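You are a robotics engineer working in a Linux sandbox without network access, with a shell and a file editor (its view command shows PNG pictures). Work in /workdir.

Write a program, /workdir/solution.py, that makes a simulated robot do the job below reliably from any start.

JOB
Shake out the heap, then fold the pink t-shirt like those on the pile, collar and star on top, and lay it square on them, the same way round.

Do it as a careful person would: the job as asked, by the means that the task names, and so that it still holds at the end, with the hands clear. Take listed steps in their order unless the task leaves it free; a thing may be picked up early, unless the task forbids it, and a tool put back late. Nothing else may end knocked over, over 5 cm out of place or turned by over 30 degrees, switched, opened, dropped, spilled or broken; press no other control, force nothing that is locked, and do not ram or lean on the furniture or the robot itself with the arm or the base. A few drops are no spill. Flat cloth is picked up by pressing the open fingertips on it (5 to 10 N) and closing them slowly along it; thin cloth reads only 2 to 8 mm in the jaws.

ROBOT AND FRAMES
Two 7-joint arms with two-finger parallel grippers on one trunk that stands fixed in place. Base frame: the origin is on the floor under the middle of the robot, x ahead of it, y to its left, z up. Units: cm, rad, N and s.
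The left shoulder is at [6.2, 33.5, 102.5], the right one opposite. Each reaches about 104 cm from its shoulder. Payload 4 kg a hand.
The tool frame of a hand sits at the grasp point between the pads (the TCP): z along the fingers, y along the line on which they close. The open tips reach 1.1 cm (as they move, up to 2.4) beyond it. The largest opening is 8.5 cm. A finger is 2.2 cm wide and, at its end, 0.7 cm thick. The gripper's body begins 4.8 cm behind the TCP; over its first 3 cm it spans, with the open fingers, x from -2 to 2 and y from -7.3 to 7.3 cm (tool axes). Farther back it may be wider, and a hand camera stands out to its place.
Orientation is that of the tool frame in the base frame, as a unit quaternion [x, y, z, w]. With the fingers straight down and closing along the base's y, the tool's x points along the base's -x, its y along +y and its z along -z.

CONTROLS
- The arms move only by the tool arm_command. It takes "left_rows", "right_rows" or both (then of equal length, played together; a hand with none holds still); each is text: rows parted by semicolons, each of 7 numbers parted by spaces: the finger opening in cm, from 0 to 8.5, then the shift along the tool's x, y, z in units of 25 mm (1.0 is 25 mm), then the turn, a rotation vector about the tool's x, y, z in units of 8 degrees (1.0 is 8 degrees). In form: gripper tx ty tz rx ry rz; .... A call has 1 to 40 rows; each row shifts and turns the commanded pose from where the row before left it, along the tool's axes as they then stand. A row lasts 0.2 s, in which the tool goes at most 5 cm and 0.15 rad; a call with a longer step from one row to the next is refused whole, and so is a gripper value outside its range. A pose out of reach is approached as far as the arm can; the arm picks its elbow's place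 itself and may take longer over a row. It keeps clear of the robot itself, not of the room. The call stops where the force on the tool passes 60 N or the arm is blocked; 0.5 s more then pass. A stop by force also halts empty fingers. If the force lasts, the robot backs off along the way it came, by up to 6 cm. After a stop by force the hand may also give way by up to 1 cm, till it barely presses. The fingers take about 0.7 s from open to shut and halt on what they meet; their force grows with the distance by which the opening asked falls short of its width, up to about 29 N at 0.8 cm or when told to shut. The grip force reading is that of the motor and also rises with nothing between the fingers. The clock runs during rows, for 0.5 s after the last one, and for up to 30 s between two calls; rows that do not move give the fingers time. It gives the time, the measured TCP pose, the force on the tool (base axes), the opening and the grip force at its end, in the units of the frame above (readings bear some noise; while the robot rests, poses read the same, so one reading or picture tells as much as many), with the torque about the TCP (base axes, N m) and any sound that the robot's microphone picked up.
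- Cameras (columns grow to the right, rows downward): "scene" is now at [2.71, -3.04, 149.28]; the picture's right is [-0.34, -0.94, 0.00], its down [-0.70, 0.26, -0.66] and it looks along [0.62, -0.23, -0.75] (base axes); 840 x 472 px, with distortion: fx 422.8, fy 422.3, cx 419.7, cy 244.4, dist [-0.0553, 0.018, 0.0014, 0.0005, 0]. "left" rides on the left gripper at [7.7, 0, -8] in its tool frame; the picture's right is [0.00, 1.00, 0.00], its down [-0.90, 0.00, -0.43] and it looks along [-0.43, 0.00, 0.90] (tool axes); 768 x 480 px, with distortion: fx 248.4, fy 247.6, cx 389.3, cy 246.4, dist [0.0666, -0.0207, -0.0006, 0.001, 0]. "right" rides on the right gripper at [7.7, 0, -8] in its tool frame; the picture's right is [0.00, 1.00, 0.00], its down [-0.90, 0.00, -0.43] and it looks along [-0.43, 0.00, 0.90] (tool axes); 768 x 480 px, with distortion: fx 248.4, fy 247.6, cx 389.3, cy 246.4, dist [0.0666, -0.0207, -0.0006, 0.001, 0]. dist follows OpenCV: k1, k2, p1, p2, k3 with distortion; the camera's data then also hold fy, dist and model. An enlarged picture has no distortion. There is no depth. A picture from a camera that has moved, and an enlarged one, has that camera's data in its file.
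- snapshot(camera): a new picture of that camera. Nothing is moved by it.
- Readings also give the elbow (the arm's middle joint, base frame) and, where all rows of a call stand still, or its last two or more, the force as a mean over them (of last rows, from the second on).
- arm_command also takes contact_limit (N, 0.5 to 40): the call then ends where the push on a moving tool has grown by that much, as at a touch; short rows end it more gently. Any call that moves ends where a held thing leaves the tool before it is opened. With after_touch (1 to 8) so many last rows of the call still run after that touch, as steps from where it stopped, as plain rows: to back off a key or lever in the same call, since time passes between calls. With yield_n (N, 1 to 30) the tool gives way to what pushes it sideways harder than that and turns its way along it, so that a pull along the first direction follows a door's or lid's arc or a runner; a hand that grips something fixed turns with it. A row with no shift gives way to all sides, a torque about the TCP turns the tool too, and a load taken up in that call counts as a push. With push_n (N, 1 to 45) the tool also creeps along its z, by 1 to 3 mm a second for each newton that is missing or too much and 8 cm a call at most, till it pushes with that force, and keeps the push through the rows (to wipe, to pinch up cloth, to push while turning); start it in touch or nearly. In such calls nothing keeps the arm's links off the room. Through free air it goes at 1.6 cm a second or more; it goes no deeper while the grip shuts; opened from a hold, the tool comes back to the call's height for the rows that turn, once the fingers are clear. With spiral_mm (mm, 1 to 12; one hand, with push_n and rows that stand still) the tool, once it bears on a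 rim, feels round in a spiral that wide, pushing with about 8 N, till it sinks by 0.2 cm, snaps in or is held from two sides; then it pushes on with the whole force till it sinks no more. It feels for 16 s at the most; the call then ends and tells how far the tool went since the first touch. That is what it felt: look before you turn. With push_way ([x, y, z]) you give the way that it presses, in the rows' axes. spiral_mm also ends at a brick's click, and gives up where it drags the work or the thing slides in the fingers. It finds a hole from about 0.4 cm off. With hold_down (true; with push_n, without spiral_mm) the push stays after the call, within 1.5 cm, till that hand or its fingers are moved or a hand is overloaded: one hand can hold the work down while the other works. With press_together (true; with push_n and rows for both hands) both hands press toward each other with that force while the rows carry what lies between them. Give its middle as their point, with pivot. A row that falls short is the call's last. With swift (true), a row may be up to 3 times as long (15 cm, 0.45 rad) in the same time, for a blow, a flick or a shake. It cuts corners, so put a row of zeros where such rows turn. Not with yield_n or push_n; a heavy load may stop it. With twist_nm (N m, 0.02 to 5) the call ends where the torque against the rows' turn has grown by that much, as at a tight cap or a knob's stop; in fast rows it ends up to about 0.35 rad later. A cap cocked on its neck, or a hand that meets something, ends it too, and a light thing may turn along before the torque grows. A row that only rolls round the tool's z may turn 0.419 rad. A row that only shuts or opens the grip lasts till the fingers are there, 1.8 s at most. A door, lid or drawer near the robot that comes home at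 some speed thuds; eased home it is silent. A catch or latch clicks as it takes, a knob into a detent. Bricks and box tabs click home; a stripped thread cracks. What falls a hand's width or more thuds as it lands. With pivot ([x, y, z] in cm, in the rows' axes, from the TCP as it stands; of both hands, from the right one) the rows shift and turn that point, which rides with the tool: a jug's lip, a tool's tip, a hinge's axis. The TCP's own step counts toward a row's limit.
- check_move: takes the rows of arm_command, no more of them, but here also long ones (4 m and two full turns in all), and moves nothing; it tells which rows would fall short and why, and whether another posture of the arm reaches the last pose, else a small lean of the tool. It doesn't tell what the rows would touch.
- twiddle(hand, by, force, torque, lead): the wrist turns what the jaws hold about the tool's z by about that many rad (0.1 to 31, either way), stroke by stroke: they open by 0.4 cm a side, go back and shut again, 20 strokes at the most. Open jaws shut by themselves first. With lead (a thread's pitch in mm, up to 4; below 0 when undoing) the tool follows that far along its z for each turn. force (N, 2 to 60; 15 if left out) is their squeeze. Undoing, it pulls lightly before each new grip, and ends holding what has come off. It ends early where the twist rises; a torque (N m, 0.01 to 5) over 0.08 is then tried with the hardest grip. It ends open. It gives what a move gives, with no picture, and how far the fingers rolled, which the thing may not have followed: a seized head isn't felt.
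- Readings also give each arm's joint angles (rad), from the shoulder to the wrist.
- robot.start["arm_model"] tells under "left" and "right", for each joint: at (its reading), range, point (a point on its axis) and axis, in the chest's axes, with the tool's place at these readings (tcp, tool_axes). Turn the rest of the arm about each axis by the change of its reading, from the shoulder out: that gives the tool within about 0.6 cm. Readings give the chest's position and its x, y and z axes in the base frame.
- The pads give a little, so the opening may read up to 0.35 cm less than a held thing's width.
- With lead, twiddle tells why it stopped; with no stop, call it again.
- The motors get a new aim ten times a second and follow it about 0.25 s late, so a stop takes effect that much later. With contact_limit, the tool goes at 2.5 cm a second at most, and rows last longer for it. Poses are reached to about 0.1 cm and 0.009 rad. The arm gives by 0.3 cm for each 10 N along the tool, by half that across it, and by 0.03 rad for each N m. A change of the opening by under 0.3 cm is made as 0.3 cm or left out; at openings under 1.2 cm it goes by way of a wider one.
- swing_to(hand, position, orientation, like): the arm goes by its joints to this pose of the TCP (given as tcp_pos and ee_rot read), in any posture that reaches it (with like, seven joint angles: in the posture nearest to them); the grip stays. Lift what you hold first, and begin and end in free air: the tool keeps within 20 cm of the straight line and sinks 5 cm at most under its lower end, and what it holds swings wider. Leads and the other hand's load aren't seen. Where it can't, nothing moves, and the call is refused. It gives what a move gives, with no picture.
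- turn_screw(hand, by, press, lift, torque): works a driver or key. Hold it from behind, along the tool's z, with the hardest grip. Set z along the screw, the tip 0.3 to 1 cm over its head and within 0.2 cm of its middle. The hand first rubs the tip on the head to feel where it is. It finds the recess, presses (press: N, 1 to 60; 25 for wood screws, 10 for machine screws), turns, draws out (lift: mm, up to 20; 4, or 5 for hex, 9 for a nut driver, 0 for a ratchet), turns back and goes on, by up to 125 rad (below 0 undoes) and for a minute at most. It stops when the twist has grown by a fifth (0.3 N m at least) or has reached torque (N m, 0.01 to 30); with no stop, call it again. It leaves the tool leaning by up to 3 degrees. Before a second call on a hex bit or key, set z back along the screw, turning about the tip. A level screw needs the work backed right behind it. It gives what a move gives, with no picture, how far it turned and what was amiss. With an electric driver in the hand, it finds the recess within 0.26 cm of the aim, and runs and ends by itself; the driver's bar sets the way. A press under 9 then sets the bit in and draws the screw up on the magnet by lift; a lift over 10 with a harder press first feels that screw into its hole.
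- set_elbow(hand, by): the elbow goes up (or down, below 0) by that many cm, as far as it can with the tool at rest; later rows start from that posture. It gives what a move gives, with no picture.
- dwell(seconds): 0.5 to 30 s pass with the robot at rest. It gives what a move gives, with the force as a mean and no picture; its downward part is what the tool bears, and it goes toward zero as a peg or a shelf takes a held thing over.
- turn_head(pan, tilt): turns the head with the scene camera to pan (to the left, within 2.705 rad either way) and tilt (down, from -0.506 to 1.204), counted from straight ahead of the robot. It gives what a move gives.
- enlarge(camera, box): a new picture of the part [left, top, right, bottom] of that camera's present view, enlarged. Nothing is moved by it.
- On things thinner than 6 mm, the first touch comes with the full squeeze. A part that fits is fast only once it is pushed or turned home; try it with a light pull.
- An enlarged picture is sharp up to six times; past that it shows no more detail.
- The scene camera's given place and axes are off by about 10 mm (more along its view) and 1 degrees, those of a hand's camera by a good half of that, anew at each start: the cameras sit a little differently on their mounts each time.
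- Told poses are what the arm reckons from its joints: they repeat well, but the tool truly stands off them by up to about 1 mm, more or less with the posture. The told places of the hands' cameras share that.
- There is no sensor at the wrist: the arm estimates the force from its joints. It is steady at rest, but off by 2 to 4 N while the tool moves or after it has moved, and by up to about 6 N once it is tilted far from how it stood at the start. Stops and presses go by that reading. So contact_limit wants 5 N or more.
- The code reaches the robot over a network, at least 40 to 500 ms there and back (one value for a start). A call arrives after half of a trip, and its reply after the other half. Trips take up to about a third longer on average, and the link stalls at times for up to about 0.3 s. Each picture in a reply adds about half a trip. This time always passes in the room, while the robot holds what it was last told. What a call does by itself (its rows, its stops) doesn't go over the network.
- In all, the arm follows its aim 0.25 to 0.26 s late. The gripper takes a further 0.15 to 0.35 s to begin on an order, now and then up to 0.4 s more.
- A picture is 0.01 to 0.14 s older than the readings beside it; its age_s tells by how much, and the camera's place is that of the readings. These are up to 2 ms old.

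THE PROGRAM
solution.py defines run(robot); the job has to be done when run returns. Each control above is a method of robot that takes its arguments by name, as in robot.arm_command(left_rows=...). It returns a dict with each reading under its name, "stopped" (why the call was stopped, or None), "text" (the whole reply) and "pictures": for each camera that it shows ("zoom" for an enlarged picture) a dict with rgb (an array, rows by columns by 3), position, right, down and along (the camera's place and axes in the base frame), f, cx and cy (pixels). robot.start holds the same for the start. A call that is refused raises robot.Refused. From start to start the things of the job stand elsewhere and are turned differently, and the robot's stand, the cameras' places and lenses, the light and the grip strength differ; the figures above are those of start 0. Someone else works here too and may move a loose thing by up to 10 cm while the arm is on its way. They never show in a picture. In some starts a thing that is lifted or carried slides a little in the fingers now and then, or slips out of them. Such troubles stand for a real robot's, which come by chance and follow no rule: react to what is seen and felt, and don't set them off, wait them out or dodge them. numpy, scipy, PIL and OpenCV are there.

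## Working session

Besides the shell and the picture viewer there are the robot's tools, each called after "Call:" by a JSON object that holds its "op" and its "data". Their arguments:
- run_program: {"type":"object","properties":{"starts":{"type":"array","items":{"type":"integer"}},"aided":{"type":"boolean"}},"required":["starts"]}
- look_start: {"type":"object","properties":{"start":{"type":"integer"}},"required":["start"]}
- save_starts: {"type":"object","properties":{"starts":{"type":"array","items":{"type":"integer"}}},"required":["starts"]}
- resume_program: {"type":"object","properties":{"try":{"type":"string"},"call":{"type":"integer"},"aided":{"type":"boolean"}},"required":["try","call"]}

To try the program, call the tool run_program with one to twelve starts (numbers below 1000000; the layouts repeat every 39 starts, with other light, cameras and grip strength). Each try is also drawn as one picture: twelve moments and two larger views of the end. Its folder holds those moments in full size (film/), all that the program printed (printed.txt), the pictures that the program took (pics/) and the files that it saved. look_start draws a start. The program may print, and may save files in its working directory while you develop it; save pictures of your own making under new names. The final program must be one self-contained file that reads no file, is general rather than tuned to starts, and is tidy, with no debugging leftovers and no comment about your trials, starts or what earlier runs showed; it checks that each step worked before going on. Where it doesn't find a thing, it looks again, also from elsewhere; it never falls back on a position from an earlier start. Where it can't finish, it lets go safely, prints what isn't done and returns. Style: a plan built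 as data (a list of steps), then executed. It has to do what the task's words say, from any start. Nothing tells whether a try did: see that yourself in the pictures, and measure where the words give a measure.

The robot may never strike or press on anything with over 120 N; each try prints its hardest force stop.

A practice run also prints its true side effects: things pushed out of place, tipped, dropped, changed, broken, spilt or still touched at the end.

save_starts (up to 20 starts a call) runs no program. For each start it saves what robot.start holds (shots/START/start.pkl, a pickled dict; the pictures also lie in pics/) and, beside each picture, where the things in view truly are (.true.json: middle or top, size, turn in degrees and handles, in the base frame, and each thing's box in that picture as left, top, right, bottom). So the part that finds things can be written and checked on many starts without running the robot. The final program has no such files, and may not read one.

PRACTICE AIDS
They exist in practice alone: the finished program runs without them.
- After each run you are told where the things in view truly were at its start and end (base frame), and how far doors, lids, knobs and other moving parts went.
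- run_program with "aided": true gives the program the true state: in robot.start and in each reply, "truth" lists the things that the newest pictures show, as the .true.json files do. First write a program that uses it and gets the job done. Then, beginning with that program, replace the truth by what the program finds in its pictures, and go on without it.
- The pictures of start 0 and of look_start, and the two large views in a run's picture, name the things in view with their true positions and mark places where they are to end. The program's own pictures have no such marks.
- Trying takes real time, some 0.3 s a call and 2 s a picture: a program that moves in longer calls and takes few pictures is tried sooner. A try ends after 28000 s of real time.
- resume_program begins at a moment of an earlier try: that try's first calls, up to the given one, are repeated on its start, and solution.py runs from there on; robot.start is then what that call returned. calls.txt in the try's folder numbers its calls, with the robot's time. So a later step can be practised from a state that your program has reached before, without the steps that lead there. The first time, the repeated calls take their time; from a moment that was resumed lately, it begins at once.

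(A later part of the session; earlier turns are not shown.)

```bash
cd /workdir; cat dev/lib2.py dev/vis.py dev/per.py
```

```text
import numpy as np, cv2, time, os
from scipy.spatial.transform import Rotation as Rot
from scipy import ndimage
HANDS = ("left", "right"); SIDE={'left':1,'right':-1}; OTHER={'left':'right','right':'left'}
TABLE=77.0
def unit(v): return np.asarray(v,float)/max(np.linalg.norm(v),1e-9)
def way(deg): return np.array([np.cos(np.radians(deg)),np.sin(np.radians(deg))])
def bearing(v): return float(np.degrees(np.arctan2(v[1],v[0])))
def wrap(a): return (a+180)%360-180
def hand_rot(psi,lean=0.0,tilt=0.0):
    """fingers lean towards azimuth psi, camera on that side; tilt swings the fingers to the left of psi"""
    return Rot.from_euler("z",psi,degrees=True)*Rot.from_euler("x",tilt,degrees=True)*Rot.from_euler("y",-lean,degrees=True)*Rot.from_quat([1,0,0,0])
def tip_len(w): return 2.4-5.7+np.sqrt(5.7**2-(w/2-.55)**2)
def at(xy,z,psi,lean,w):
    """waypoint with the lowest edge of the finger tips at xy, z"""
    R=hand_rot(psi,lean); l=np.radians(lean)
    off=R.apply([-1.1*np.clip(lean/10,-1,1),0,tip_len(w)])
    off[2]=-(tip_len(w)*np.cos(l)+1.1*abs(np.sin(l)))
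    return (np.r_[xy,z]-off,R,w)
def reach(h,wp): return np.linalg.norm(wp[0]-wp[1].apply([0,0,30.95])-[6.2,33.5*SIDE[h],102.5])
def lean_for(h,xy,z,psi,lean0=0):
    for l in sorted(range(-40,81,5),key=lambda l:abs(l-lean0)):
        if reach(h,at(xy,z,psi,l,0))<71: return l
    return None

def go(h,xy,z,psi,lean,w):
    rad=bearing(np.asarray(xy)-[6,33.5*SIDE[h]])
    for f in (0,.1,.2,.3,.4,.6,.8,1):
        ps=psi+f*wrap(rad-psi); l=lean_for(h,xy,z,ps,lean)
        if l is not None and abs(l)<=max(abs(lean),35+(z-TABLE)): break
    return at(xy,z,ps,l if l is not None else 80,w)
def hang_length(p,x,y0,y1,ztop):
    Y,Z=np.meshgrid(np.arange(y0,y1,.4),np.arange(ztop,TABLE-6,-.4))
    uv=project(p,np.dstack([np.full_like(Y,x),Y,Z])); m=cv2.remap(pink(p),uv[...,0],uv[...,1],cv2.INTER_NEAREST)
    m=cv2.morphologyEx(m,cv2.MORPH_OPEN,np.ones((4,4),np.uint8))
    lab,k=ndimage.label(m)
    if not k: return 0
    m=lab==1+np.argmax(np.bincount(lab.ravel())[1:])
    return ztop-Z[m].min()

class Arms:
    def __init__(self, robot):
        self.robot = robot
        self.last = robot.start
        self.grip = {h: 8.5 if robot.start[h + "_finger_gap"] > 8 else (0.0 if robot.start[h + "_finger_gap"] < 1.5 else robot.start[h + "_finger_gap"]) for h in HANDS}
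        self.truth=None; self.n=0
    def pos(self, h): return np.array(self.last[h + "_tcp_pos"], float)
    def rot(self, h): return Rot.from_quat(self.last[h + "_ee_rot"])
    def now(self): return self.last['time_s']
    def call(self, name, **kw):
        t=time.time(); self.n+=1
        r = getattr(self.robot, name)(**kw)
        if "left_tcp_pos" in r: self.last = r
        for q in r.get('truth') or []:
            if q['name']=='pink t-shirt' and r.get('pictures'): self.truth=q; log('  T',self.n,kw.get('camera'),q['own_corners'],q['neck'],q['lies_open'],q['top_z'])
        if name not in('snapshot','enlarge'):
            log(f"#{self.n} t={r.get('time_s')} real={time.time()-t:.0f} {r.get('stopped') or ''}",*(f"{h[0]}:{r.get(h+'_tcp_pos')} g{r.get(h+'_finger_gap')} F{r.get(h+'_contact_force')}" for h in HANDS if h+"_rows" in kw))
        return r
    def move(self, step=10.0, turn=0.3, hold=0, **kw):
        paths = {h: kw.pop(h) for h in HANDS if h in kw}
        paths = {h: ([p] if isinstance(p, tuple) else p) for h, p in paths.items()}
        cur = {h: (self.pos(h), self.rot(h), self.grip[h]) for h in paths}
        rows = {h: [] for h in paths}
        for i in range(max(map(len, paths.values()))):
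            goal, n = {}, 1
            for h, path in paths.items():
                w = (tuple(path[i]) + (None,) * 3)[:3] if i < len(path) else (None,) * 3
                goal[h] = tuple(c if v is None else v for v, c in zip(w, cur[h]))
                n = max(n, int(np.ceil(np.linalg.norm(np.asarray(goal[h][0]) - cur[h][0]) / step - 1e-6)),
                        int(np.ceil((cur[h][1].inv() * goal[h][1]).magnitude() / turn - 1e-6)))
            for h in paths:
                (p, r, g), (p1, r1, g1) = cur[h], goal[h]
                dp, dr = (np.asarray(p1, float) - p) / n, (r.inv() * r1).as_rotvec() / n
                for k in range(n):
                    rk = r * Rot.from_rotvec(dr * k)
                    rows[h].append([g + (g1 - g) * (k + 1) / n, *(rk.inv().apply(dp) / 2.5), *(np.degrees(dr) / 8)])
                cur[h] = (np.asarray(p1, float), r1, g1)
        for h in paths:
            rows[h] += [[cur[h][2], 0, 0, 0, 0, 0, 0]] * hold
            self.grip[h] = cur[h][2]
        if step>4.95 or turn>.148: kw['swift']=True
        total = len(next(iter(rows.values())))
        for a in range(0, total, 40):
            r = self.call("arm_command", **{h + "_rows": ";".join(" ".join(f"{v:.4f}" for v in row) for row in rows[h][a:a + 40]) for h in paths}, **kw)
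            if r["stopped"]: break
        for h in paths:
            e=np.linalg.norm(self.pos(h)-cur[h][0])
            if e>.8 and 'contact_limit' not in kw: log('   SHORT',h,round(e,1),np.round(cur[h][0],1),r[h+'_joint angles'],r['text'][:300].split('time_s')[0])
        return r
    def look(self, cam): return self.call("snapshot", camera=cam)["pictures"][cam]
_f=open('log.txt','w') if 'runs' in os.getcwd() else None
def log(*a):
    print(*a,file=_f,flush=True)
S=.25; X1,Y1,NX,NY=100.,60.,240,480
GRID=np.stack(np.meshgrid(X1-S*np.arange(NX),Y1-S*np.arange(NY),indexing='ij'),-1)
def rectify(p,im,z):
    uv=project(p,np.dstack([GRID,np.full((NX,NY),z)])); return cv2.remap(im,uv[...,0],uv[...,1],cv2.INTER_LINEAR)
def cell(xy): return (int(np.clip(round((X1-xy[0])/S),0,NX-1)),int(np.clip(round((Y1-xy[1])/S),0,NY-1)))
def project(p,P):
    d=np.asarray(P,np.float32)-np.asarray(p['position'],np.float32)
    z=d@np.asarray(p['along'],np.float32); zz=np.maximum(z,1e-3); x=d@np.asarray(p['right'],np.float32)/zz; y=d@np.asarray(p['down'],np.float32)/zz
    k=p.get('dist'); r2=x*x+y*y; bad=(z<=1e-3)|(r2>3.6); r2=np.minimum(r2,4)
    if k is not None:
        s=1+k[0]*r2+k[1]*r2*r2
        x,y=x*s+2*k[2]*x*y+k[3]*(r2+2*x*x), y*s+k[2]*(r2+2*y*y)+2*k[3]*x*y
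    return np.stack([np.where(bad,-1e4,p['cx']+p['f']*x),np.where(bad,-1e4,p['cy']+p.get('fy',p['f'])*y)],-1).astype(np.float32)
def pink(p):
    hsv=cv2.cvtColor(cv2.GaussianBlur(p['rgb'],(0,0),1).astype(np.float32)/255,cv2.COLOR_RGB2HSV)
    h=(hsv[...,0]+180)%360-180
    m=((h>-55)&(h<6)&(hsv[...,1]>.22)&(hsv[...,2]>.12)).astype(np.uint8)
    return cv2.morphologyEx(m,cv2.MORPH_OPEN,np.ones((3,3),np.uint8))
def inside(p,m,P):
    uv=np.rint(project(p,P)).astype(int)
    ok=(uv[...,0]>=0)&(uv[...,0]<m.shape[1])&(uv[...,1]>=0)&(uv[...,1]<m.shape[0])
    return ok&(m[uv[...,1].clip(0,m.shape[0]-1),uv[...,0].clip(0,m.shape[1]-1)]>0)
def lowest(views,c,r,z0,z1,s):
    """views: (picture, slack px)"""
    from scipy import ndimage
    G=np.mgrid[c[0]-r:c[0]+r:s,c[1]-r:c[1]+r:s,z0:z1:s]; P=np.moveaxis(G,0,-1).reshape(-1,3)
    idx=np.arange(len(P))
    for p,slack in views:
        m=pink(p)
        if slack: m=cv2.dilate(m,cv2.getStructuringElement(cv2.MORPH_ELLIPSE,(2*slack+1,)*2))
        idx=idx[inside(p,m,P[idx])]
    if not len(idx): return None
    V=np.zeros(len(P),bool); V[idx]=True
    lab,n=ndimage.label(V.reshape(G.shape[1:]),np.ones((3,3,3)))
    Q=P[lab.ravel()==np.argmax(np.bincount(lab.ravel())[1:])+1]
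    zl=Q[:,2].min(); B=Q[Q[:,2]<zl+2.5]
    print('   hull',len(Q),'low',round(zl,1),'mean',B.mean(0).round(1),'ext',np.ptp(B,axis=0).round(1))
    return np.r_[B[:,:2].mean(0),zl]
import numpy as np, cv2
from scipy import ndimage, optimize
TABLE=77.0
CELL=0.25
GRID=np.stack(np.meshgrid(np.arange(40,100,CELL),np.arange(-60,60,CELL),indexing="ij"),-1)
def unit(v): return np.asarray(v,float)/max(np.linalg.norm(v),1e-9)
def way(deg): return np.array([np.cos(np.radians(deg)),np.sin(np.radians(deg))])
def bearing(v): return float(np.degrees(np.arctan2(v[1],v[0])))
def wrap(a): return (a+180)%360-180
def project(p,P):
    d=np.asarray(P,np.float32)-np.asarray(p['position'],np.float32)
    z=d@np.asarray(p['along'],np.float32); zz=np.maximum(z,1e-3); x=d@np.asarray(p['right'],np.float32)/zz; y=d@np.asarray(p['down'],np.float32)/zz
    k=p.get('dist'); r2=x*x+y*y; bad=(z<=1e-3)|(r2>3.6); r2=np.minimum(r2,4)
    if k is not None:
        s=1+k[0]*r2+k[1]*r2*r2
        x,y=x*s+2*k[2]*x*y+k[3]*(r2+2*x*x), y*s+k[2]*(r2+2*y*y)+2*k[3]*x*y
    return np.stack([np.where(bad,-1e4,p['cx']+p['f']*x),np.where(bad,-1e4,p['cy']+p.get('fy',p['f'])*y)],-1).astype(np.float32)
def rect(p,z):
    uv=project(p,np.dstack([GRID,np.full(GRID.shape[:2],z)])); return cv2.remap(p['rgb'],uv[...,0],uv[...,1],cv2.INTER_LINEAR)
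def colours(rgb):
    hsv=cv2.cvtColor(cv2.GaussianBlur(rgb,(0,0),1).astype(np.float32)/255,cv2.COLOR_RGB2HSV)
    h=(hsv[...,0]+180)%360-180
    return (h>-55)&(h<6)&(hsv[...,1]>.22)&(hsv[...,2]>.12),hsv
def disc(r): n=2*int(r/CELL)+1; return cv2.getStructuringElement(cv2.MORPH_ELLIPSE,(n,n))
def largest(m):
    lab,k=ndimage.label(m); return lab==1+np.argmax(np.bincount(lab.ravel())[1:]) if k else m
def sil(p,pile_y):
    rgb=rect(p,TABLE+.5); pink,hsv=colours(rgb); X,Y=GRID[...,0],GRID[...,1]
    pink&=(X<96)&~((X>73)&(Y<-29.5))&~((Y>pile_y-11)&(X<82))
    pink=largest(ndimage.binary_opening(pink,disc(.3)))
    return ndimage.binary_fill_holes(pink),pink,hsv,rgb
class Shape:
    def __init__(s,m):
        s.mask=m; s.pts=GRID[m]; s.area=m.sum()*CELL**2
        s.depth=(ndimage.distance_transform_edt(m)-ndimage.distance_transform_edt(~m)-np.where(m,.5,-.5))*CELL
        c=max(cv2.findContours(m.astype(np.uint8),cv2.RETR_EXTERNAL,cv2.CHAIN_APPROX_NONE)[0],key=len)[:,0]
        s.rim=GRID[c[:,1],c[:,0]]
    def inside(s,P):
        return ndimage.map_coordinates(s.depth,np.moveaxis((np.asarray(P)-GRID[0,0])/CELL,-1,0),order=1,mode='nearest')
    def match(s,line,body):
        def misfit(pose):
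            pose=np.atleast_2d(pose); c,n=np.cos(pose[:,2:]/20),np.sin(pose[:,2:]/20)
            put=lambda Q: np.stack([pose[:,:1]+c*Q[:,0]-n*Q[:,1],pose[:,1:2]+n*Q[:,0]+c*Q[:,1]],-1)
            return np.minimum(abs(s.inside(put(line))),3).mean(1)+np.clip(1-s.inside(put(body)),0,3).mean(1)
        ang=np.radians(np.arange(0,360,6.)); a=line[len(line)//2]
        off=np.stack([np.cos(ang)*a[0]-np.sin(ang)*a[1],np.sin(ang)*a[0]+np.cos(ang)*a[1]],-1)
        poses=np.concatenate([np.c_[q-off,ang*20] for q in s.rim[::5]])
        best=[]
        for q in poses[np.argsort(misfit(poses))[:40]]:
            if len(best)<3 and all(np.linalg.norm(q-b[1])>5 for b in best):
                r=optimize.minimize(lambda v:misfit(v)[0],q,method='Nelder-Mead',options=dict(initial_simplex=q+np.vstack([np.zeros(3),np.eye(3)]),xatol=.05,fatol=.002))
                best.append((r.fun,r.x))
        f,q=min(best,key=lambda b:b[0]); c,n=np.cos(q[2]/20),np.sin(q[2]/20)
        return f,(lambda P:q[:2]+np.asarray(P)@np.array([[c,n],[-n,c]]))
def trace(corners,step=1.5):
    c=np.array(corners,float)
    return np.concatenate([np.linspace(a,b,max(1,round(np.linalg.norm(b-a)/step)),endpoint=False) for a,b in zip(c,c[1:])]+[c[-1:]])
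def patch(d,v): return np.array([(a,b) for a in d for b in v],float)
# shirt axes: (down from collar tips, across)
HEM=(trace([(30,-15.3),(44.5,-15.3),(44.5,15.3),(30,15.3)]),patch((27,32,37,42),(-12,-6,0,6,12)))
def top(s): return (trace([(5.5,-15*s),(.3,-5.2*s),(1.4,-2*s),(1.4,2*s),(.3,5.2*s),(4.6,13.6*s),(11.5,24.7*s),(19.8,19*s),(18.6,15.5*s),(26,15.5*s)],1.2),np.vstack([patch((7,11),(-10,-5,0,5,10)),patch((15,19),(0,6*s,12*s))]))
GABLE=(trace([(7.5,-18),(4.6,-13.6),(.3,-5.2),(1.4,-2),(1.4,2),(.3,5.2),(4.6,13.6),(7.5,18)],1.0),patch((8,12),(-12,-6,0,6,12)))
```

```bash
cd /workdir; cat dev/e3.py dev/fake.py dev/kin.py dev/geo.py dev/data.py
```

```text
def run(robot):
    A=Arms(robot)
    try: n=int(os.getcwd().split('start')[-1])
    except ValueError: n=0
    W=[4,3,4,5][n%4]; PUSH=n%3==0; EDGE=n%2==0; DEEP=[.1,.1,-.05][n%3]
    log('variant W',W,'push',PUSH,'edge',EDGE,'deep',DEEP)
    park=lambda h: (np.array([52,-6+34*SIDE[h],112.]),hand_rot(-20*SIDE[h],20),None)
    def overhead(h,y=-8): return (np.array([57,y,117.]),hand_rot(-15*SIDE[h],25),8.5)
    def silhouette(p,z=TABLE+.5):
        m=rectify(p,pink(p),z); m=ndimage.binary_fill_holes(m)
        m&=~pile_mask&(GRID[...,0]<94)&~((GRID[...,0]>73)&(GRID[...,1]<-29.5))
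        lab,k=ndimage.label(m)
        return lab==1+np.argmax(np.bincount(lab.ravel())[1:]) if k else m
    def inward(m,xy,r=5):
        P=GRID[m]; d=np.linalg.norm(P-xy,axis=1); return unit(P[d<r+d.min()].mean(0)-xy)
    def aim(h,xy,psi,lean0=0,flip=True):
        """reachable azimuth and lean near the wanted ones"""
        rad=bearing(np.asarray(xy)-[6,33.5*SIDE[h]])
        if flip and abs(wrap(psi-rad))>90: psi,lean0=psi+180,-lean0
        d=wrap(psi-rad)
        for f in (1,.8,.6,.4,.2,0):
            l=lean_for(h,xy,TABLE,rad+d*f,lean0)
            if l is not None and abs(l)<=max(35,abs(lean0)): break
        return rad+d*f,(50 if l is None else l)
    def pinch(G,z=TABLE,w=W):
        """G: hand -> (xy, psi, lean, shift)"""
        log('pinch',{h:(np.round(g[0],1).tolist(),round(g[1]),g[2]) for h,g in G.items()})
        G={h:(tuple(g)+(np.zeros(2),))[:4] for h,g in G.items()}
        A.move(**{h:[at(xy,z+9,ps,l,w),at(xy,z+3,ps,l,w),at(xy,z+1.2,ps,l,w),at(xy,z+.5,ps,l,w),at(xy,z+(.2 if PUSH else -DEEP),ps,l,w)] for h,(xy,ps,l,sh) in G.items()},step=11,turn=.35)
        ks=np.linspace(0,1,7)[1:]
        done=False
        if PUSH and z==TABLE:
            try:
                A.move(**{h:[(None,),(None,)]+[(A.pos(h)+np.r_[sh*k,0],None,w*(1-k)) for k in ks] for h,(xy,ps,l,sh) in G.items()},step=4.9,turn=.14,push_n=7,hold=2); done=True
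            except robot.Refused as e: log('refused',e)
        if not done:
            A.move(**{h:[at(xy+sh*k,z-DEEP+.04*k,ps,l,w*(1-k)) for k in ks]+[at(xy+sh,z-DEEP+.04+.03*k,ps,l,0) for k in (1,2,3,4)] for h,(xy,ps,l,sh) in G.items()},step=4.9,turn=.14)
        for h in G: A.look(h)
    def up(h,dz,w=None): return (A.pos(h)+[0,0,dz],None,w)
    def opening(h,w=4.5):
        p=A.pos(h); return [(p+[0,0,.03*k],None,w) for k in (1,2,3,4)]+[(p+[0,0,1.5],),(p+[0,0,9],)]
    def survey(pre=None):
        pre=pre or {}
        A.move(left=pre.get('left',[])+[overhead('left',-4)],right=pre.get('right',[])+[park('right')],step=12,turn=.35)
        return silhouette(A.look('left'))
    def strip(h,pre):
        s=SIDE[h]; o=OTHER[h]; yt=3 if h=='right' else -18; ps=-25*s
        hi=lambda y,z: go(h,[64,y],z,ps,35,0)
        y0=-8
        A.move(**{h:[up(h,3),up(h,12),hi(y0,126),hi(y0,114),hi(y0,127),hi(y0,114),hi(y0,127)],o:(pre or [])+[(np.array([50,-8-40*s,112.]),hand_rot(20*s,20),None)]},step=13,turn=.4,hold=2)
        hang=hang_length(A.look('scene'),64,-24,8,127); log('hang',hang)
        if A.truth and A.truth['top_z']<100: return None
        hang=np.clip(hang,22,48); ze=TABLE+12; run_=hang-10
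        end=np.array([63,yt+s*run_])
        A.move(**{h:[hi(yt,TABLE+hang+1),hi(yt+s*1,TABLE+hang-1),go(h,[64,yt+s*run_/2],(TABLE+hang+ze)/2-1,ps,15,0),go(h,end,ze,ps,5,0)],o:[(None,),(None,),(None,),(np.array([55,yt-10*s,110.]),hand_rot(20*s,25),8.5)]},step=6)
        m=silhouette(A.look(o)); A.look('scene')
        m&=(GRID[...,1]-end[1])*s<-8
        P=GRID[m]
        if not len(P): return None
        d=np.linalg.norm(P-end,axis=1); tip=P[np.argmax(d)]; v=inward(m,tip)
        log('strip tip',tip,'length',d.max().round(1))
        xy=tip+2.2*v
        pinch({o:(xy,*aim(o,xy,bearing(v),10))})
        return np.linalg.norm(np.r_[xy-end,12])
    def spread(span,limit,hang,forward=False,yc=-8):
        """both hands hold: lift, stretch, shake, lay"""
        def both(x,z,sp,lean,w=0):
            xy={h:[x,yc+SIDE[h]*sp/2] for h in HANDS}
            lean=max(lean_for(h,xy[h],TABLE+z,-15*SIDE[h],lean) for h in HANDS)
            return {h:at(xy[h],TABLE+z,-15*SIDE[h],lean,w) for h in HANDS}
        def play(seq,**k): return A.move(**{h:[s[h] for s in seq] for h in HANDS},**k)
        H=hang+3
        play([{h:up(h,3) for h in HANDS},{h:up(h,12) for h in HANDS},both(64,H+2,span-2,25),both(64,H+2,span,25)],step=10)
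        A.look('scene')
        play([both(64,H+2,limit,25)],step=1,turn=.14,contact_limit=5)
        span=A.pos('left')[1]-A.pos('right')[1]-.9; log('span',span)
        span-=1.0
        play([both(64,H-6,span-1,25),both(64,H+5,span-1,25),both(64,H-6,span-1,25),both(64,H+2,span,25)],step=13,turn=.4,hold=2)
        hg=hang_length(A.look('scene'),64,yc-span/2,yc+span/2,TABLE+H+2); log('hang',hg); H=np.clip(hg,15,40)+2; hang=H-3
        if A.truth and A.truth['top_z']<95: return {h:opening(h) for h in HANDS}
        if forward:
            play([both(43,H+2,span,10),both(43,16,span,0),both(55,9,span,0),both(80,3,span,10),both(87,1,span,20),both(87.5,.4,span,20)],step=6)
        else:
            x0=min(91,54+hang+8)
            play([both(x0,H,span,25),both(x0,H-1,span,25),both(x0,H-2,span,25),both(x0-3,H-4,span,25),both((x0+53)/2,H/2-2,span,25),both(55,2,span,5),both(53.5,.4,span,5)],step=6)
        A.look('scene')
        return {h:opening(h) for h in HANDS}
    # calibration pictures and wrist roll
    A.call('turn_head',pan=-0.1,tilt=0.72)
    A.move(left=(np.array([52,14,112.]),hand_rot(-90,0)),right=(np.array([52,-32,112.]),hand_rot(-90,0)),step=12,turn=.4)
    A.look('left');A.look('right')
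    A.move(left=(np.array([56,24,108.]),hand_rot(0,15)),right=(np.array([56,-12,112.]),hand_rot(10,25)),step=12,turn=.4)
    pl=A.look('left');pr=A.look('right');A.look('scene')
    m=ndimage.binary_fill_holes(rectify(pl,pink(pl),81.2))&(GRID[...,1]>10)&(GRID[...,0]<83)
    lab,k=ndimage.label(m); m=lab==1+np.argmax(np.bincount(lab.ravel())[1:])
    pile=(GRID[m].min(0)+GRID[m].max(0))/2; log('pile',pile)
    pile_mask=(abs(GRID[...,0]-pile[0])<15)&(GRID[...,1]>pile[1]-11)
    m=silhouette(pr,81)
    c=GRID[m].mean(0)
    A.move(left=park('left'),right=at(c,92,20,0,4))
    pinch({'right':(c,20,0)},z=79.8,w=4)
    holder='right'; pre=None; flat=False; fresh=2
    while A.now()<150:
        if holder:
            for k in range(fresh):
                span=strip(holder,pre); pre=None
                if span is None: pre={holder:opening(holder)}; break
                if k<fresh-1: pre=opening(holder); A.move(**{holder:pre[:5]}); pre=[up(holder,10)]; holder=OTHER[holder]
            else: pre=spread(span,span+9,28,yc=-11)
            holder=None
        m=survey(pre); pre=None; t=A.truth; A.look('scene')
        C=np.array(t['own_corners'])[:,:2]; N=np.array(t['neck'])[:2]; Z=np.array(t['own_corners'])[:,2]
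        depth=ndimage.distance_transform_edt(m)*S
        free=[depth[cell(q)]<2.2 and q[0]>50.5 for q in C]; dist=lambda i,j: np.linalg.norm(C[i]-C[j])
        axis=unit(C[:2].mean(0)-N)
        log('STATE open',t['lies_open'],'area',m.sum()*S*S,'free',free,'hem',dist(0,1).round(1),'sleeves',dist(2,3).round(1),'len',np.linalg.norm(C[:2].mean(0)-N).round(1))
        if t['lies_open']>.86 and axis[0]>.9 and N[0]>50.5: flat=True; break
        far=axis[0]>.8 and t['lies_open']>.86
        pair=None
        if dist(0,1)>15 and free[0] and free[1]: pair=(0,1)
        elif dist(2,3)>22 and free[2] and free[3]: pair=(2,3)
        elif dist(0,1)>15 and (free[0] or Z[0]>77.5) and (free[1] or Z[1]>77.5): pair=(0,1)
        if pair:
            G={}
            for h,i in zip(HANDS,sorted(pair,key=lambda i:-C[i][1])):
                v=inward(m,C[i]) if free[i] else unit(unit(C[1-i]-C[i])+unit(N-C[i]))
                xy=C[i]+2.3*v
                other=C[sum(pair)-i]
                G[h]=(xy,*aim(h,xy,bearing(other-C[i])+90))
            log('PAIR',pair)
            pinch(G)
            sp=np.linalg.norm(G['left'][0]-G['right'][0])
            pre=spread(min(sp,20),30,37,forward=True) if pair==(0,1) else spread(min(max(sp,30),34),44,33)
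        else:
            P=GRID[m&(GRID[...,0]>51)]; tip=P[np.argmax(np.linalg.norm(P-P.mean(0),axis=1))]; v=inward(m,tip); xy=tip+2.2*v
            holder='left' if xy[1]>-6 else 'right'; fresh=1
            log('RESET',tip)
            if holder=='right': A.move(left=park('left'))
            pinch({holder:(xy,*aim(holder,xy,bearing(v)))})
    if not flat: print('not flat'); return
    A.look('right'); A.call('enlarge',camera='scene',box=[250,200,590,440])
    a=axis; b=np.array([-a[1],a[0]]); O=N; L=np.linalg.norm(C[:2].mean(0)-N); HW=9.0
    def edge(m,p,d):
        while m[cell(p)]: p=p+d*.1
        return p
    lat=lambda p:(p-O)@b
    pre={}
    for h in ('right','left'):
        s=SIDE[h]; Sv=max(C[2:],key=lambda q:s*lat(q)); d=unit(.88*s*b+.47*a)
        g=edge(m,Sv+4.5*unit(.88*a-.47*s*b)-4*d,d)-1.8*d
        r=s*lat(g)-HW; ps=bearing(-s*b); l0,l1=20,-20; sh=np.zeros(2)
        if EDGE: ps=bearing(d)-90*s; l0=l1=0; g=g+d*(1.8+.7-W/2); sh=-d*W/2*.8; r=s*lat(g+sh)-HW
        log('SLEEVE',h,g.round(1),r)
        o=OTHER[h]
        A.move(**{o:pre.get(o,[])+[park(o)],h:[(None,)]*len(pre.get(o,[]))+[go(h,g,TABLE+16,ps,l0,W)]},step=12,turn=.35)
        pinch({h:(g,ps,l0,sh)}); g=g+sh
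        pe=wrap(2*bearing(a)-ps) if EDGE else ps
        path=[go(h,g-s*b*r*(1-np.cos(q)),TABLE+.8+.62*r*np.sin(q)**1.3+.6*q/np.pi,ps+wrap(pe-ps)*q/np.pi,l0+(l1-l0)*q/np.pi,0) for q in np.linspace(0,np.pi*.999,10)[1:]]
        A.move(**{h:path},step=4.9,turn=.14); A.look('scene')
        p=A.pos(h); pre={h:[(p+[0,0,.03*k],None,3) for k in(1,2,3,4)]+[(p+np.r_[-s*b*3,2],),(p+np.r_[-s*b*3,10],)]}
    m=survey(pre); A.look('scene')
    C=np.array(A.truth['own_corners'])[:,:2]
    pre={}
    for h in ('right','left'):
        s=SIDE[h]; Hv=max(C[:2],key=lambda q:s*lat(q)); g=Hv-a*2.5-s*b*1.0
        r=s*lat(Hv)-HW+.5; o=OTHER[h]
        A.move(**{o:pre.get(o,[])+[park(o)]},step=12,turn=.35)
        ps,l=aim(h,g,bearing(a)-12*s); log('FLAP',h,g.round(1),r)
        sh=-s*b*W/2
        pinch({h:(g,ps,l,sh)}); g=g+sh; run_=2*r-1-W/2
        A.move(**{h:[go(h,g-s*b*run_*(1-np.cos(q))/2,TABLE+.8+.55*r*np.sin(q),ps,l,0) for q in np.linspace(0,np.pi,7)[1:]]},step=4.9,turn=.14); A.look('scene')
        pre={h:opening(h,2.5)}
    m=survey(pre); A.look('scene'); A.call('enlarge',camera='scene',box=[250,200,590,440])
    G={}
    for h in HANDS:
        s=SIDE[h]; e=edge(m,O+s*b*7+a*8,-a)
        if EDGE: G[h]=(e+a*(W/2-.7),bearing(s*b),-20,a*W/2*.7)
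        else: G[h]=(e+a*2.2,bearing(a)-35*s,20)
    A.move(left=park('left')); pinch(G)
    def both(along,z):
        k=np.clip((along-50)/22,0,1)
        R={h:(hand_rot(G[h][1],G[h][2]) if not EDGE else hand_rot(G[h][1],G[h][2],-SIDE[h]*25*k)) for h in HANDS}
        return {h:(np.array([along,O[1]+7*SIDE[h],TABLE+z])-R[h].apply([0,0,2.4]),R[h],0) for h in HANDS}
    def play(seq,**k): return A.move(**{h:[s[h] for s in seq] for h in HANDS},**k)
    xf=57; R=22.5-3.3
    x0=xf-R
    seq=[both(O[0]+1,2),both(x0,2)]+[both(xf-R*np.cos(q),2+.72*R*np.sin(q)**1.3) for q in np.linspace(0,np.pi*.999,11)[1:]]
    play(seq[:7],step=4.9,turn=.14); A.look('scene')
    play(seq[7:],step=4.9,turn=.14); A.look('scene')
    m=survey({h:opening(h,3) for h in HANDS}); A.look('scene'); A.call('enlarge',camera='scene',box=[250,200,590,440]); A.look('right')
    # side scoop and carry
    P=GRID[m]; top=P[:,0].max(); xg=top-9.5; row=P[abs(P[:,0]-xg)<.6][:,1]; yl,yr=row.max(),row.min(); yc=(yl+yr)/2
    log('BUNDLE',P.min(0),P.max(0),yl,yr)
    def side(h,x,y,z,w,tilt=48):
        s=SIDE[h]; R=hand_rot(0,0,-s*tilt)
        low=R.apply([0,0,tip_len(w)])+np.array([0,s*np.cos(np.radians(tilt)),-np.sin(np.radians(tilt))])*(w/2+.7)
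        return (np.array([x,y,z])-low,R,w)
    E={'left':yl,'right':yr}
    A.move(left=park('left'))
    A.move(**{h:[side(h,xg,E[h]+SIDE[h]*2,TABLE+9,4.5),side(h,xg,E[h]+SIDE[h]*2,TABLE+1.5,4.5),side(h,xg,E[h]+SIDE[h]*2,TABLE+.1,4.5)] for h in HANDS})
    A.move(**{h:[side(h,xg,E[h]+SIDE[h]*(2-k),TABLE+.05,4.5) for k in (1,2,3,4)]+[side(h,xg,E[h]-SIDE[h]*2,TABLE+.05+.02*k,max(0,4.5-k)) for k in range(1,10)] for h in HANDS},step=4.9,turn=.14)
    A.look('scene');A.look('left');A.look('right')
    A.move(**{h:side(h,xg,E[h]-SIDE[h]*1.5,TABLE+18,0) for h in HANDS},step=4.9,turn=.14)
    A.look('scene');A.look('left');A.look('right')
    d=pile[1]-yc; xt=pile[0]+11.4-9.5
    A.move(**{h:[side(h,x,E[h]-SIDE[h]*1.5+d,z,0) for x,z in((xt-13,TABLE+19),(xt-13,TABLE+17),(xt-2,TABLE+7),(xt,TABLE+4.6))] for h in HANDS},step=4.9,turn=.14)
    A.look('scene')
    A.move(**{h:[side(h,xt,E[h]-SIDE[h]*1.5+d,TABLE+4.6+.02*k,3) for k in range(4)]+[side(h,xt,E[h]+SIDE[h]*3+d,TABLE+4.7,3),side(h,xt,E[h]+SIDE[h]*6+d,TABLE+14,3)] for h in HANDS},step=3,turn=.14)
    A.move(left=overhead('left',pile[1]),right=park('right')); A.look('left'); A.look('scene')
    print('end')
"""Kinematic stand-in (with IK) to catch coding and reach errors without the simulator."""
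import pickle, json, copy, numpy as np, cv2
from scipy.spatial.transform import Rotation as Rot
import kin
def segd(a,b,c,d):
    t=np.linspace(0,1,12)[:,None]; return np.linalg.norm((a+(b-a)*t)[:,None]-(c+(d-c)*t)[None],axis=2).min()
class Fake:
    class Refused(Exception): pass
    def __init__(s,n=0,truth=None):
        s.start=pickle.load(open(f'/workdir/shots/{n}/start.pkl','rb')); s.start['truth']=json.load(open(f'/workdir/shots/{n}/pics/000_scene.true.json'))['things']
        s.r=copy.deepcopy(s.start); s.t=0; s.q={h:np.array(s.start[h+'_joint angles']) for h in('left','right')}; s.truth=truth
    def out(s):
        s.r['time_s']=round(s.t,1)
        if s.truth: s.r['truth']=[s.truth(s)]
        return dict(s.r)
    def caps(s,h):
        p,R,P,_=kin.fk(h,s.q[h]); z=R[:,2]; x=R[:,0]; y=R[:,1]
        return [(P[1],P[3],5.5),(P[3],P[5],5),(P[5],p-z*12,4.7),(p-z*7-y*4.5,p-z*7+y*4.5,2.5),(p-z*10,p-z*10+x*8,2.8),(p-z*5,p+z*1.5,1.5)]
    def arm_command(s,swift=False,**k):
        H=[h for h in('left','right') if h+'_rows' in k]
        rows={h:[list(map(float,x.split())) for x in k[h+'_rows'].split(';')] for h in H}
        cmd={h:(np.array(s.r[h+'_tcp_pos']),Rot.from_quat(s.r[h+'_ee_rot'])) for h in H}
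        n=len(rows[H[0]]); assert n<=40 and all(len(r)==n for r in rows.values()); worst=0; gap=99; q7={}
        for i in range(n):
            for h in H:
                r=rows[h][i]; p,R=cmd[h]; f=3 if swift else 1
                assert 0<=r[0]<=8.5 and np.linalg.norm(r[1:4])*2.5<=5*f+1e-3 and np.radians(np.linalg.norm(r[4:])*8)<=.15*f+1e-4,r
                p=p+R.apply(np.array(r[1:4])*2.5); R=R*Rot.from_rotvec(np.radians(np.array(r[4:])*8)); cmd[h]=(p,R)
                s.q[h],e=kin.ik(h,s.q[h],p,R,12)
                if s.q[h][5]<.4: q7[h]=(i,p.round(),s.q[h].round(2))
                if e>worst: worst=e; wh=(h,i,p.round(),s.q[h].round(2))
                s.r[h+'_tcp_pos']=list(p.round(2).tolist()); s.r[h+'_ee_rot']=list(R.as_quat()); s.r[h+'_finger_gap']=max(r[0],.3); s.r[h+'_joint angles']=s.q[h].round(3).tolist()
            gap=min(gap,min(segd(a,b,c,d)-r1-r2 for a,b,r1 in s.caps('left') for c,d,r2 in s.caps('right')))
        if worst>.3: print('   !!! IK',round(worst,1),wh)
        if q7: print('   !!! wrist',q7)
        if gap<3: print('   !!! arms gap',round(gap,1))
        s.t+=.6+.2*n; return s.out()
    def __getattr__(s,n): return lambda **k: s.out()
import numpy as np, pickle
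from scipy.spatial.transform import Rotation as Rot
S=pickle.load(open('/workdir/shots/0/start.pkl','rb'))
CH=np.array(S['chest position'])
def rod(a,t):
    K=np.array([[0,-a[2],a[1]],[a[2],0,-a[0]],[-a[1],a[0],0]]); return np.eye(3)+np.sin(t)*K+(1-np.cos(t))*K@K
def fk(h,q):
    m=S['arm_model'][h]; R=np.eye(3); t=np.zeros(3); P=[];A=[]
    for i in range(7):
        p=np.array(m['point'][i]); a=np.array(m['axis'][i]); a=a/np.linalg.norm(a)
        P.append(R@p+t+CH); A.append(R@a)
        Ri=rod(a,q[i]-m['at'][i]); t=t+R@(p-Ri@p); R=R@Ri
    return R@np.array(m['tcp'])+t+CH, R@np.array(m['tool_axes']).T, np.array(P),np.array(A)
def jac(h,q):
    p,R,P,A=fk(h,q); return p,R,P,np.vstack([np.cross(A,p-P).T/100,A.T])
def ik(h,q,pos,rot,it=60,lim=True):
    q=np.array(q,float); rg=np.array(S['arm_model'][h]['range'])
    for _ in range(it):
        p,R,P,J=jac(h,q)
        e=np.r_[(np.asarray(pos)-p)/100,Rot.from_matrix(rot.as_matrix()@R.T).as_rotvec()]
        if np.linalg.norm(e)<1e-4: break
        d=J.T@np.linalg.solve(J@J.T+(1e-4+.3*(e@e))*np.eye(6),e); d*=min(1,0.3/np.abs(d).max())
        q=q+d
        if lim: q=np.clip(q,rg[:,0]+.03,rg[:,1]-.03)
    return q,np.linalg.norm(e[:3])*100+np.linalg.norm(e[3:])*30
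def track(h,q,wps,lim=True,show=True):
    for pos,rot in wps:
        p,R,_,_=fk(h,q); r=Rot.from_matrix(R); dv=(r.inv()*rot).as_rotvec(); worst=0
        for k in np.linspace(0,1,16)[1:]:
            q,e=ik(h,q,p+(np.asarray(pos)-p)*k,r*Rot.from_rotvec(dv*k),10,lim); worst=max(worst,e)
        if show: print(h,np.round(pos),'q',q.round(2),'elbow',fk(h,q)[2][3].round(),'wrist',fk(h,q)[2][5].round(),'err %.1f worst %.1f'%(e,worst))
    return q
def frame(z,x):
    z=np.array(z,float); z/=np.linalg.norm(z); x=np.array(x,float); x-=z*(x@z); x/=np.linalg.norm(x)
    return Rot.from_matrix(np.stack([x,np.cross(z,x),z],1))
Q0={h:np.array(S['arm_model'][h]['at']) for h in('left','right')}
import numpy as np, cv2, json
def load(path):
    p=json.load(open(path[:-4]+'.json')); p={k:(np.array(v) if isinstance(v,list) else v) for k,v in p.items()}
    p['rgb']=cv2.imread(path)[:,:,::-1].copy(); return p
def project(p,P):
    P=np.asarray(P,float); d=P-p['position']
    z=d@p['along']; zz=np.where(z>1e-3,z,1e-3); x=d@p['right']/zz; y=d@p['down']/zz
    k=p.get('dist')
    r2=x*x+y*y
    bad=(z<=1e-3)|(r2>3.6)
    if k is not None:
        s=1+k[0]*r2+k[1]*r2*r2+k[4]*r2**3
        x,y=x*s+2*k[2]*x*y+k[3]*(r2+2*x*x), y*s+k[2]*(r2+2*y*y)+2*k[3]*x*y
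    u=p['cx']+p['f']*x; v=p['cy']+p.get('fy',p['f'])*y
    return np.stack([np.where(bad,-1e4,u),np.where(bad,-1e4,v)],-1)
def topview(p,z,x0=35,x1=105,y0=-80,y1=70,s=10,grid=True):
    X,Y=np.meshgrid(x1-np.arange(int((x1-x0)*s))/s, y1-np.arange(int((y1-y0)*s))/s, indexing='ij')
    uv=project(p,np.stack([X,Y,np.full_like(X,z)],-1)).astype(np.float32)
    im=cv2.remap(p['rgb'],uv[...,0],uv[...,1],cv2.INTER_CUBIC)[:,:,::-1].copy()
    if grid:
        for x in range(int(np.ceil(x0/10)*10),int(x1)+1,10):
            for y in range(int(np.ceil(y0/10)*10),int(y1)+1,10):
                cv2.drawMarker(im,(int((y1-y)*s),int((x1-x)*s)),(255,0,0),0,7)
            cv2.putText(im,str(x),(0,int((x1-x)*s)+5),0,0.5,(255,0,0),1)
        for y in range(int(np.ceil(y0/10)*10),int(y1)+1,10): cv2.putText(im,str(y),(int((y1-y)*s)-10,12),0,0.5,(255,0,0),1)
    return im
import re,glob,os,json,numpy as np,sys
sys.path.insert(0,'/workdir/dev')
from geo import *
def entries(run):
    """pictures in order with truth and the log lines that follow"""
    pics=sorted(f for f in glob.glob(run+'/pics/*.png') if not os.path.basename(f).startswith('000'))
    out=[];i=0
    for ln in open(run+'/log.txt'):
        m=re.match(r'  T (\d+) (\w+) (\[\[.*\]\]) (\[.*\]) (\S+) (\S+)',ln)
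        if m:
            while i<len(pics) and not (pics[i].endswith(m[2]+'.png') or 'zoom' in pics[i]): i+=1
            out.append(dict(call=int(m[1]),cam=m[2],C=np.array(json.loads(m[3])),N=np.array(json.loads(m[4])),open=float(m[5]),top=float(m[6]),file=pics[i],after=[])); i+=1
        elif out: out[-1]['after'].append(ln.strip())
    return out
def surveys(run):
    E=entries(run)
    return [E[i-1] for i,e in enumerate(E) if any(a.startswith('STATE') for a in e['after'])]
def marked(e,z=77.5,s=6,box=(42,98,-42,26)):
    p=load(e['file']); im=topview(p,z,*box,s=s,grid=False)
    for k,q in enumerate(list(e['C'])+[e['N']]):
        c=(int((box[3]-q[1])*s),int((box[1]-q[0])*s)); cv2.circle(im,c,4,[(255,0,0),(255,0,0),(0,255,0),(0,255,0),(0,255,255)][k],-1 if q[2]>77.45 else 1)
    return im
```

```bash
cd /workdir; ls runs/005_start0 runs/005_start0/pics | head -80; cat runs/005_start0/log.txt | cut -c1-200 | head -70; cat runs/005_start0/pics/003*.json | head -50; cat dev/montage.py
```

```text
runs/005_start0:
calls.txt
film
film.png
log.txt
pics
printed.txt
solution.py

runs/005_start0/pics:
000_left.json
000_left.png
000_right.json
000_right.png
000_scene.json
000_scene.png
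003_left.json
003_left.png
004_right.json
004_right.png
007_left.json
007_left.png
008_right.json
008_right.png
009_scene.json
009_scene.png
014_right.json
014_right.png
017_scene.json
017_scene.png
019_left.json
019_left.png
020_scene.json
020_scene.png
024_left.json
024_left.png
028_scene.json
028_scene.png
030_right.json
030_right.png
031_scene.json
031_scene.png
035_right.json
035_right.png
037_scene.json
037_scene.png
040_scene.json
040_scene.png
042_scene.json
042_scene.png
044_left.json
044_left.png
045_scene.json
045_scene.png
049_left.json
049_left.png
051_scene.json
051_scene.png
053_right.json
053_right.png
054_scene.json
054_scene.png
058_right.json
058_right.png
060_scene.json
060_scene.png
063_scene.json
063_scene.png
065_scene.json
065_scene.png
067_left.json
067_left.png
068_scene.json
068_scene.png
072_left.json
072_left.png
073_right.json
073_right.png
075_scene.json
075_scene.png
variant W 4 push True edge True deep 0.1
#1 t=1.3 real=2 
#2 t=3.2 real=3  l:[51.9, 13.95, 111.97] g8.52 F[0.0, -1.9, -1.1] r:[52.03, -32.0, 112.01] g8.52 F[-1.4, 1.4, -2.1]
  T 3 left [[60.2, -27.4, 77.1], [66.0, -26.6, 77.1], [70.0, -26.2, 77.2], [51.9, -27.9, 77.1]] [70.5, -31.9, 77.3] 0.24 84.6
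  T 4 right [[60.2, -27.4, 77.1], [66.0, -26.6, 77.1], [70.0, -26.2, 77.2], [51.9, -27.9, 77.1]] [70.5, -31.9, 77.3] 0.24 84.6
#5 t=5.6 real=3  l:[56.17, 24.02, 107.94] g8.52 F[-1.6, -0.3, -1.6] r:[56.05, -12.04, 112.04] g8.52 F[-0.9, 0.2, -2.2]
  T 6 left [[60.2, -27.4, 77.1], [66.0, -26.6, 77.1], [70.0, -26.2, 77.2], [51.9, -27.9, 77.1]] [70.5, -31.9, 77.3] 0.24 84.6
  T 7 right [[60.2, -27.4, 77.1], [66.0, -26.6, 77.1], [70.0, -26.2, 77.2], [51.9, -27.9, 77.1]] [70.5, -31.9, 77.3] 0.24 84.6
  T 8 scene [[60.2, -27.4, 77.1], [66.0, -26.6, 77.1], [70.0, -26.2, 77.2], [51.9, -27.9, 77.1]] [70.5, -31.9, 77.3] 0.24 84.6
pile [65.5   36.875]
#9 t=7.4 real=2  l:[51.93, 27.99, 112.08] g8.52 F[-0.8, -1.4, -1.2] r:[62.36, -24.74, 94.13] g4.0 F[-1.2, 1.1, -0.8]
pinch {'right': ([62.6, -24.8], 20, 0)}
#10 t=9.1 real=19  r:[62.68, -24.85, 82.21] g4.0 F[-0.6, 2.6, 2.7]
#11 t=22.5 real=300  r:[62.6, -24.75, 82.2] g0.2 F[-0.3, -0.1, -0.2]
  T 12 right [[60.3, -27.4, 77.1], [66.0, -26.4, 77.1], [70.0, -26.1, 77.2], [51.8, -27.9, 77.1]] [70.8, -31.1, 77.2] 0.24 84.1
#13 t=27.6 real=84  l:[50.04, 32.0, 111.99] g8.52 F[-1.1, -1.2, -1.1] r:[63.57, -8.14, 129.54] g0.2 F[0.2, 2.6, -4.0]
  T 14 scene [[61.8, -7.4, 99.7], [65.9, -7.4, 98.9], [67.3, -7.3, 103.0], [57.2, -14.5, 104.3]] [70.6, -4.6, 113.1] 0.15 128.1
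hang 29.60000000000042
#15 t=31.6 real=56  l:[54.95, 13.11, 110.03] g8.52 F[0.0, -1.8, -1.2] r:[63.27, -16.37, 91.4] g0.2 F[0.2, 1.4, -0.7]
  T 16 left [[61.1, 2.7, 77.4], [66.6, 4.0, 77.2], [68.2, -0.2, 77.1], [54.2, -8.8, 77.1]] [72.0, -14.2, 77.7] 0.28 90.6
  T 17 scene [[61.1, 2.7, 77.4], [66.6, 4.0, 77.2], [68.2, -0.2, 77.1], [54.2, -8.8, 77.1]] [72.0, -14.2, 77.7] 0.28 90.6
strip tip [59.75  5.25] length 22.1
pinch {'left': ([60.3, 3.1], -74, 10)}
#18 t=34.4 real=40  l:[60.8, 2.52, 79.91] g4.04 F[-0.7, -1.2, 7.4]
#19 t=42.8 real=202  l:[60.77, 2.53, 80.17] g0.72 F[-1.0, 1.1, 8.0]
  T 20 left [[61.0, 2.8, 77.2], [66.7, 4.2, 77.2], [68.2, -0.2, 77.1], [54.2, -8.8, 77.1]] [72.0, -14.2, 77.7] 0.27 90.7
#21 t=45.3 real=57  r:[63.23, -16.33, 92.92] g4.48 F[0.2, 1.8, -1.6]
#22 t=50.0 real=110  l:[63.32, -7.91, 128.81] g0.4 F[0.8, -1.8, -2.3] r:[50.11, -48.08, 111.97] g4.48 F[-0.3, 1.9, -2.3]
  T 23 scene [[60.9, -7.9, 114.1], [66.9, -3.1, 123.2], [72.0, -5.0, 95.0], [66.5, -2.5, 89.0]] [71.1, -10.2, 90.7] 0.09 129.4
hang 41.60000000000059
#24 t=53.0 real=46  l:[63.22, 13.51, 91.55] g0.4 F[-0.7, -1.6, -0.4] r:[55.01, -27.78, 109.96] g8.48 F[-0.9, 1.2, -2.7]
  T 25 right [[56.9, 14.4, 77.4], [62.6, 17.0, 82.4], [73.2, -9.7, 77.1], [66.5, -16.9, 77.1]] [70.3, -20.8, 77.2] 0.33 90.5
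  T 26 scene [[56.9, 14.4, 77.4], [63.1, 17.6, 82.5], [73.2, -9.7, 77.1], [66.5, -16.9, 77.1]] [70.3, -20.8, 77.2] 0.34 90.6
strip tip [ 68.5  -22.25] length 36.3
pinch {'right': ([67.8, -20.2], -73, -10)}
#27 t=57.1 real=57  r:[67.73, -19.56, 79.71] g4.04 F[-0.7, 2.4, 1.7]
#28 t=60.6 real=57  r:[67.76, -19.57, 79.79] g0.4 F[-1.6, 1.4, 7.2]
  T 29 right [[56.9, 14.4, 77.4], [63.0, 17.4, 82.4], [73.2, -9.7, 77.2], [66.8, -16.3, 77.1]] [69.4, -21.1, 77.2] 0.32 90.6
#30 t=63.4 real=41  l:[64.09, 6.96, 112.7] g0.4 F[0.1, -2.4, -0.9] r:[63.98, -28.98, 112.17] g0.4 F[-1.1, 1.3, -4.0]
  T 31 scene [[60.4, 6.4, 97.5], [66.2, 9.3, 103.0], [68.3, -20.1, 89.8], [68.5, -25.5, 90.8]] [67.0, -27.6, 110.4] 0.22 112.7
#32 t=65.1 real=19 stopped in row 3 (right hand): the force on the tool changed by as much as was asked; the commanded pose now lies on the row's line, as far along as the tool got l:[64.04, 7.94, 112
span 37.01
#33 t=68.2 real=38  l:[64.1, 7.03, 112.59] g0.4 F[0.7, -0.5, -0.6] r:[63.94, -29.16, 112.63] g0.4 F[-1.5, 4.3, -2.9]
  T 34 scene [[61.3, 6.2, 97.0], [66.2, 9.6, 103.0], [69.2, -20.1, 90.2], [69.1, -25.5, 91.2]] [66.9, -27.7, 110.9] 0.22 113.1
hang 18.800000000000267
#35 t=71.9 real=73  l:[53.86, 6.8, 80.21] g0.4 F[1.9, -2.4, 2.6] r:[54.0, -28.98, 80.27] g0.4 F[-0.7, 1.5, 3.8]
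  T 36 scene [[65.2, 6.2, 77.4], [59.3, 9.8, 77.3], [73.2, -21.3, 77.8], [71.4, -27.0, 77.9]] [56.5, -27.7, 77.9] 0.44 80.2
#37 t=76.9 real=72  l:[57.23, -4.11, 116.63] g8.52 F[-0.6, 0.6, -1.2] r:[52.16, -40.07, 111.51] g4.52 F[-0.8, 0.3, -1.9]
  T 38 left [[65.2, 6.2, 77.5], [59.4, 10.0, 77.4], [73.1, -21.0, 77.8], [71.1, -26.9, 77.9]] [54.3, -30.2, 79.4] 0.47 81.0
  T 39 scene [[65.2, 6.2, 77.5], [59.4, 10.0, 77.4], [73.1, -21.0, 77.8], [71.1, -26.9, 77.9]] [54.3, -30.2, 79.4] 0.47 81.0
STATE open 0.47 area 699.5 free [np.True_, np.True_, np.True_, np.True_] hem 6.9 sleeves 6.2 len 39.1
RESET [53.5   9.75]
pinch {'left': ([54.4, 7.8], -65, 0)}
#40 t=79.8 real=13  l:[54.67, 7.74, 79.66] g4.08 F[-1.9, 0.2, 6.7]
#41 t=88.4 real=133  l:[54.68, 7.56, 79.85] g0.76 F[-1.8, 0.4, 6.8]
  T 42 left [[64.2, 6.5, 77.4], [57.2, 9.4, 77.2], [73.1, -21.0, 77.8], [71.1, -26.9, 77.9]] [54.4, -30.1, 79.4] 0.46 80.3
#43 t=92.7 real=61  l:[63.17, -7.58, 128.99] g0.64 F[0.3, -1.1, -0.6] r:[49.98, -47.96, 112.04] g4.52 F[-2.6, 0.1, -2.7]
  T 44 scene [[63.3, -9.1, 118.6], [64.6, -4.9, 125.2], [73.3, -11.1, 97.1], [70.6, -5.6, 88.7]] [69.1, -13.9, 90.7] 0.11 129.6
hang 40.00000000000057
#45 t=96.7 real=44  l:[63.28, 11.75, 91.46] g0.64 F[0.0, -0.1, -2.4] r:[55.05, -28.18, 110.02] g8.52 F[-0.9, 2.4, -1.4]
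  T 46 right [[60.1, 12.7, 80.4], [62.9, 15.3, 87.1], [71.3, -8.4, 77.1], [70.6, -18.5, 77.1]] [66.2, -24.4, 77.8] 0.31 91.3
  T 47 scene [[60.1, 12.7, 80.4], [62.9, 15.4, 87.1], [71.3, -8.4, 77.1], [70.6, -18.5, 77.1]] [66.1, -24.4, 77.8] 0.31 91.3
strip tip [ 62.5 -25.5] length 37.5
pinch {'right': ([62.4, -23.3], 93, 10)}
#48 t=99.5 real=36  r:[62.34, -22.73, 79.71] g4.04 F[-2.2, 1.4, 3.9]
#49 t=108.2 real=173  r:[62.39, -22.68, 79.86] g0.76 F[-2.6, 0.4, 6.6]
  T 50 right [[60.1, 12.7, 80.5], [62.9, 15.3, 87.1], [71.3, -8.4, 77.1], [70.3, -18.9, 77.5]] [64.5, -24.4, 77.9] 0.3 91.3
#51 t=110.7 real=42  l:[63.96, 7.57, 112.55] g0.64 F[0.1, -2.3, -2.3] r:[64.12, -29.82, 112.02] g0.72 F[-2.0, 3.1, -2.7]
  T 52 scene [[63.5, 5.7, 101.2], [64.8, 10.4, 107.5], [71.1, -20.2, 94.7], [68.3, -30.1, 100.7]] [65.2, -31.4, 107.8] 0.22 113.0
#53 t=112.6 real=31 stopped in row 3 (left hand): the force on the tool changed by as much as was asked; the commanded pose now lies on the row's line, as far along as the tool got l:[63.89, 8.91, 112
{"position": [51.94, 6.3, 119.95], "right": [-1.0, -0.0062, -0.0026], "down": [-0.0067, 0.9012, 0.4334], "along": [-0.0003, 0.4334, -0.9012], "f": 248.4, "cx": 389.3, "cy": 246.4, "fy": 247.6, "dist": [0.0666, -0.0207, -0.0006, 0.001, 0], "model": "radial", "age_s": 0.085}import sys, cv2, numpy as np
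def montage(ims, cols, w, out, labels=None):
    t=[]
    for i,im in enumerate(ims):
        if isinstance(im,str): im=cv2.imread(im)
        h=int(im.shape[0]*w/im.shape[1]); im=cv2.resize(im,(w,h),interpolation=cv2.INTER_AREA)
        if labels: cv2.putText(im,str(labels[i]),(4,16),0,0.55,(0,0,0),3); cv2.putText(im,str(labels[i]),(4,16),0,0.55,(0,255,255),1)
        t.append(im)
    H=max(i.shape[0] for i in t)
    t=[np.pad(i,((0,H-i.shape[0]),(0,0),(0,0))) for i in t]
    while len(t)%cols: t.append(np.zeros_like(t[0]))
    cv2.imwrite(out,np.vstack([np.hstack(t[i:i+cols]) for i in range(0,len(t),cols)]))
if __name__=='__main__':
    out,cols,w=sys.argv[1],int(sys.argv[2]),int(sys.argv[3])
    fs=sys.argv[4:]
    montage(fs,cols,w,out,[f[-26:-4] for f in fs])
```

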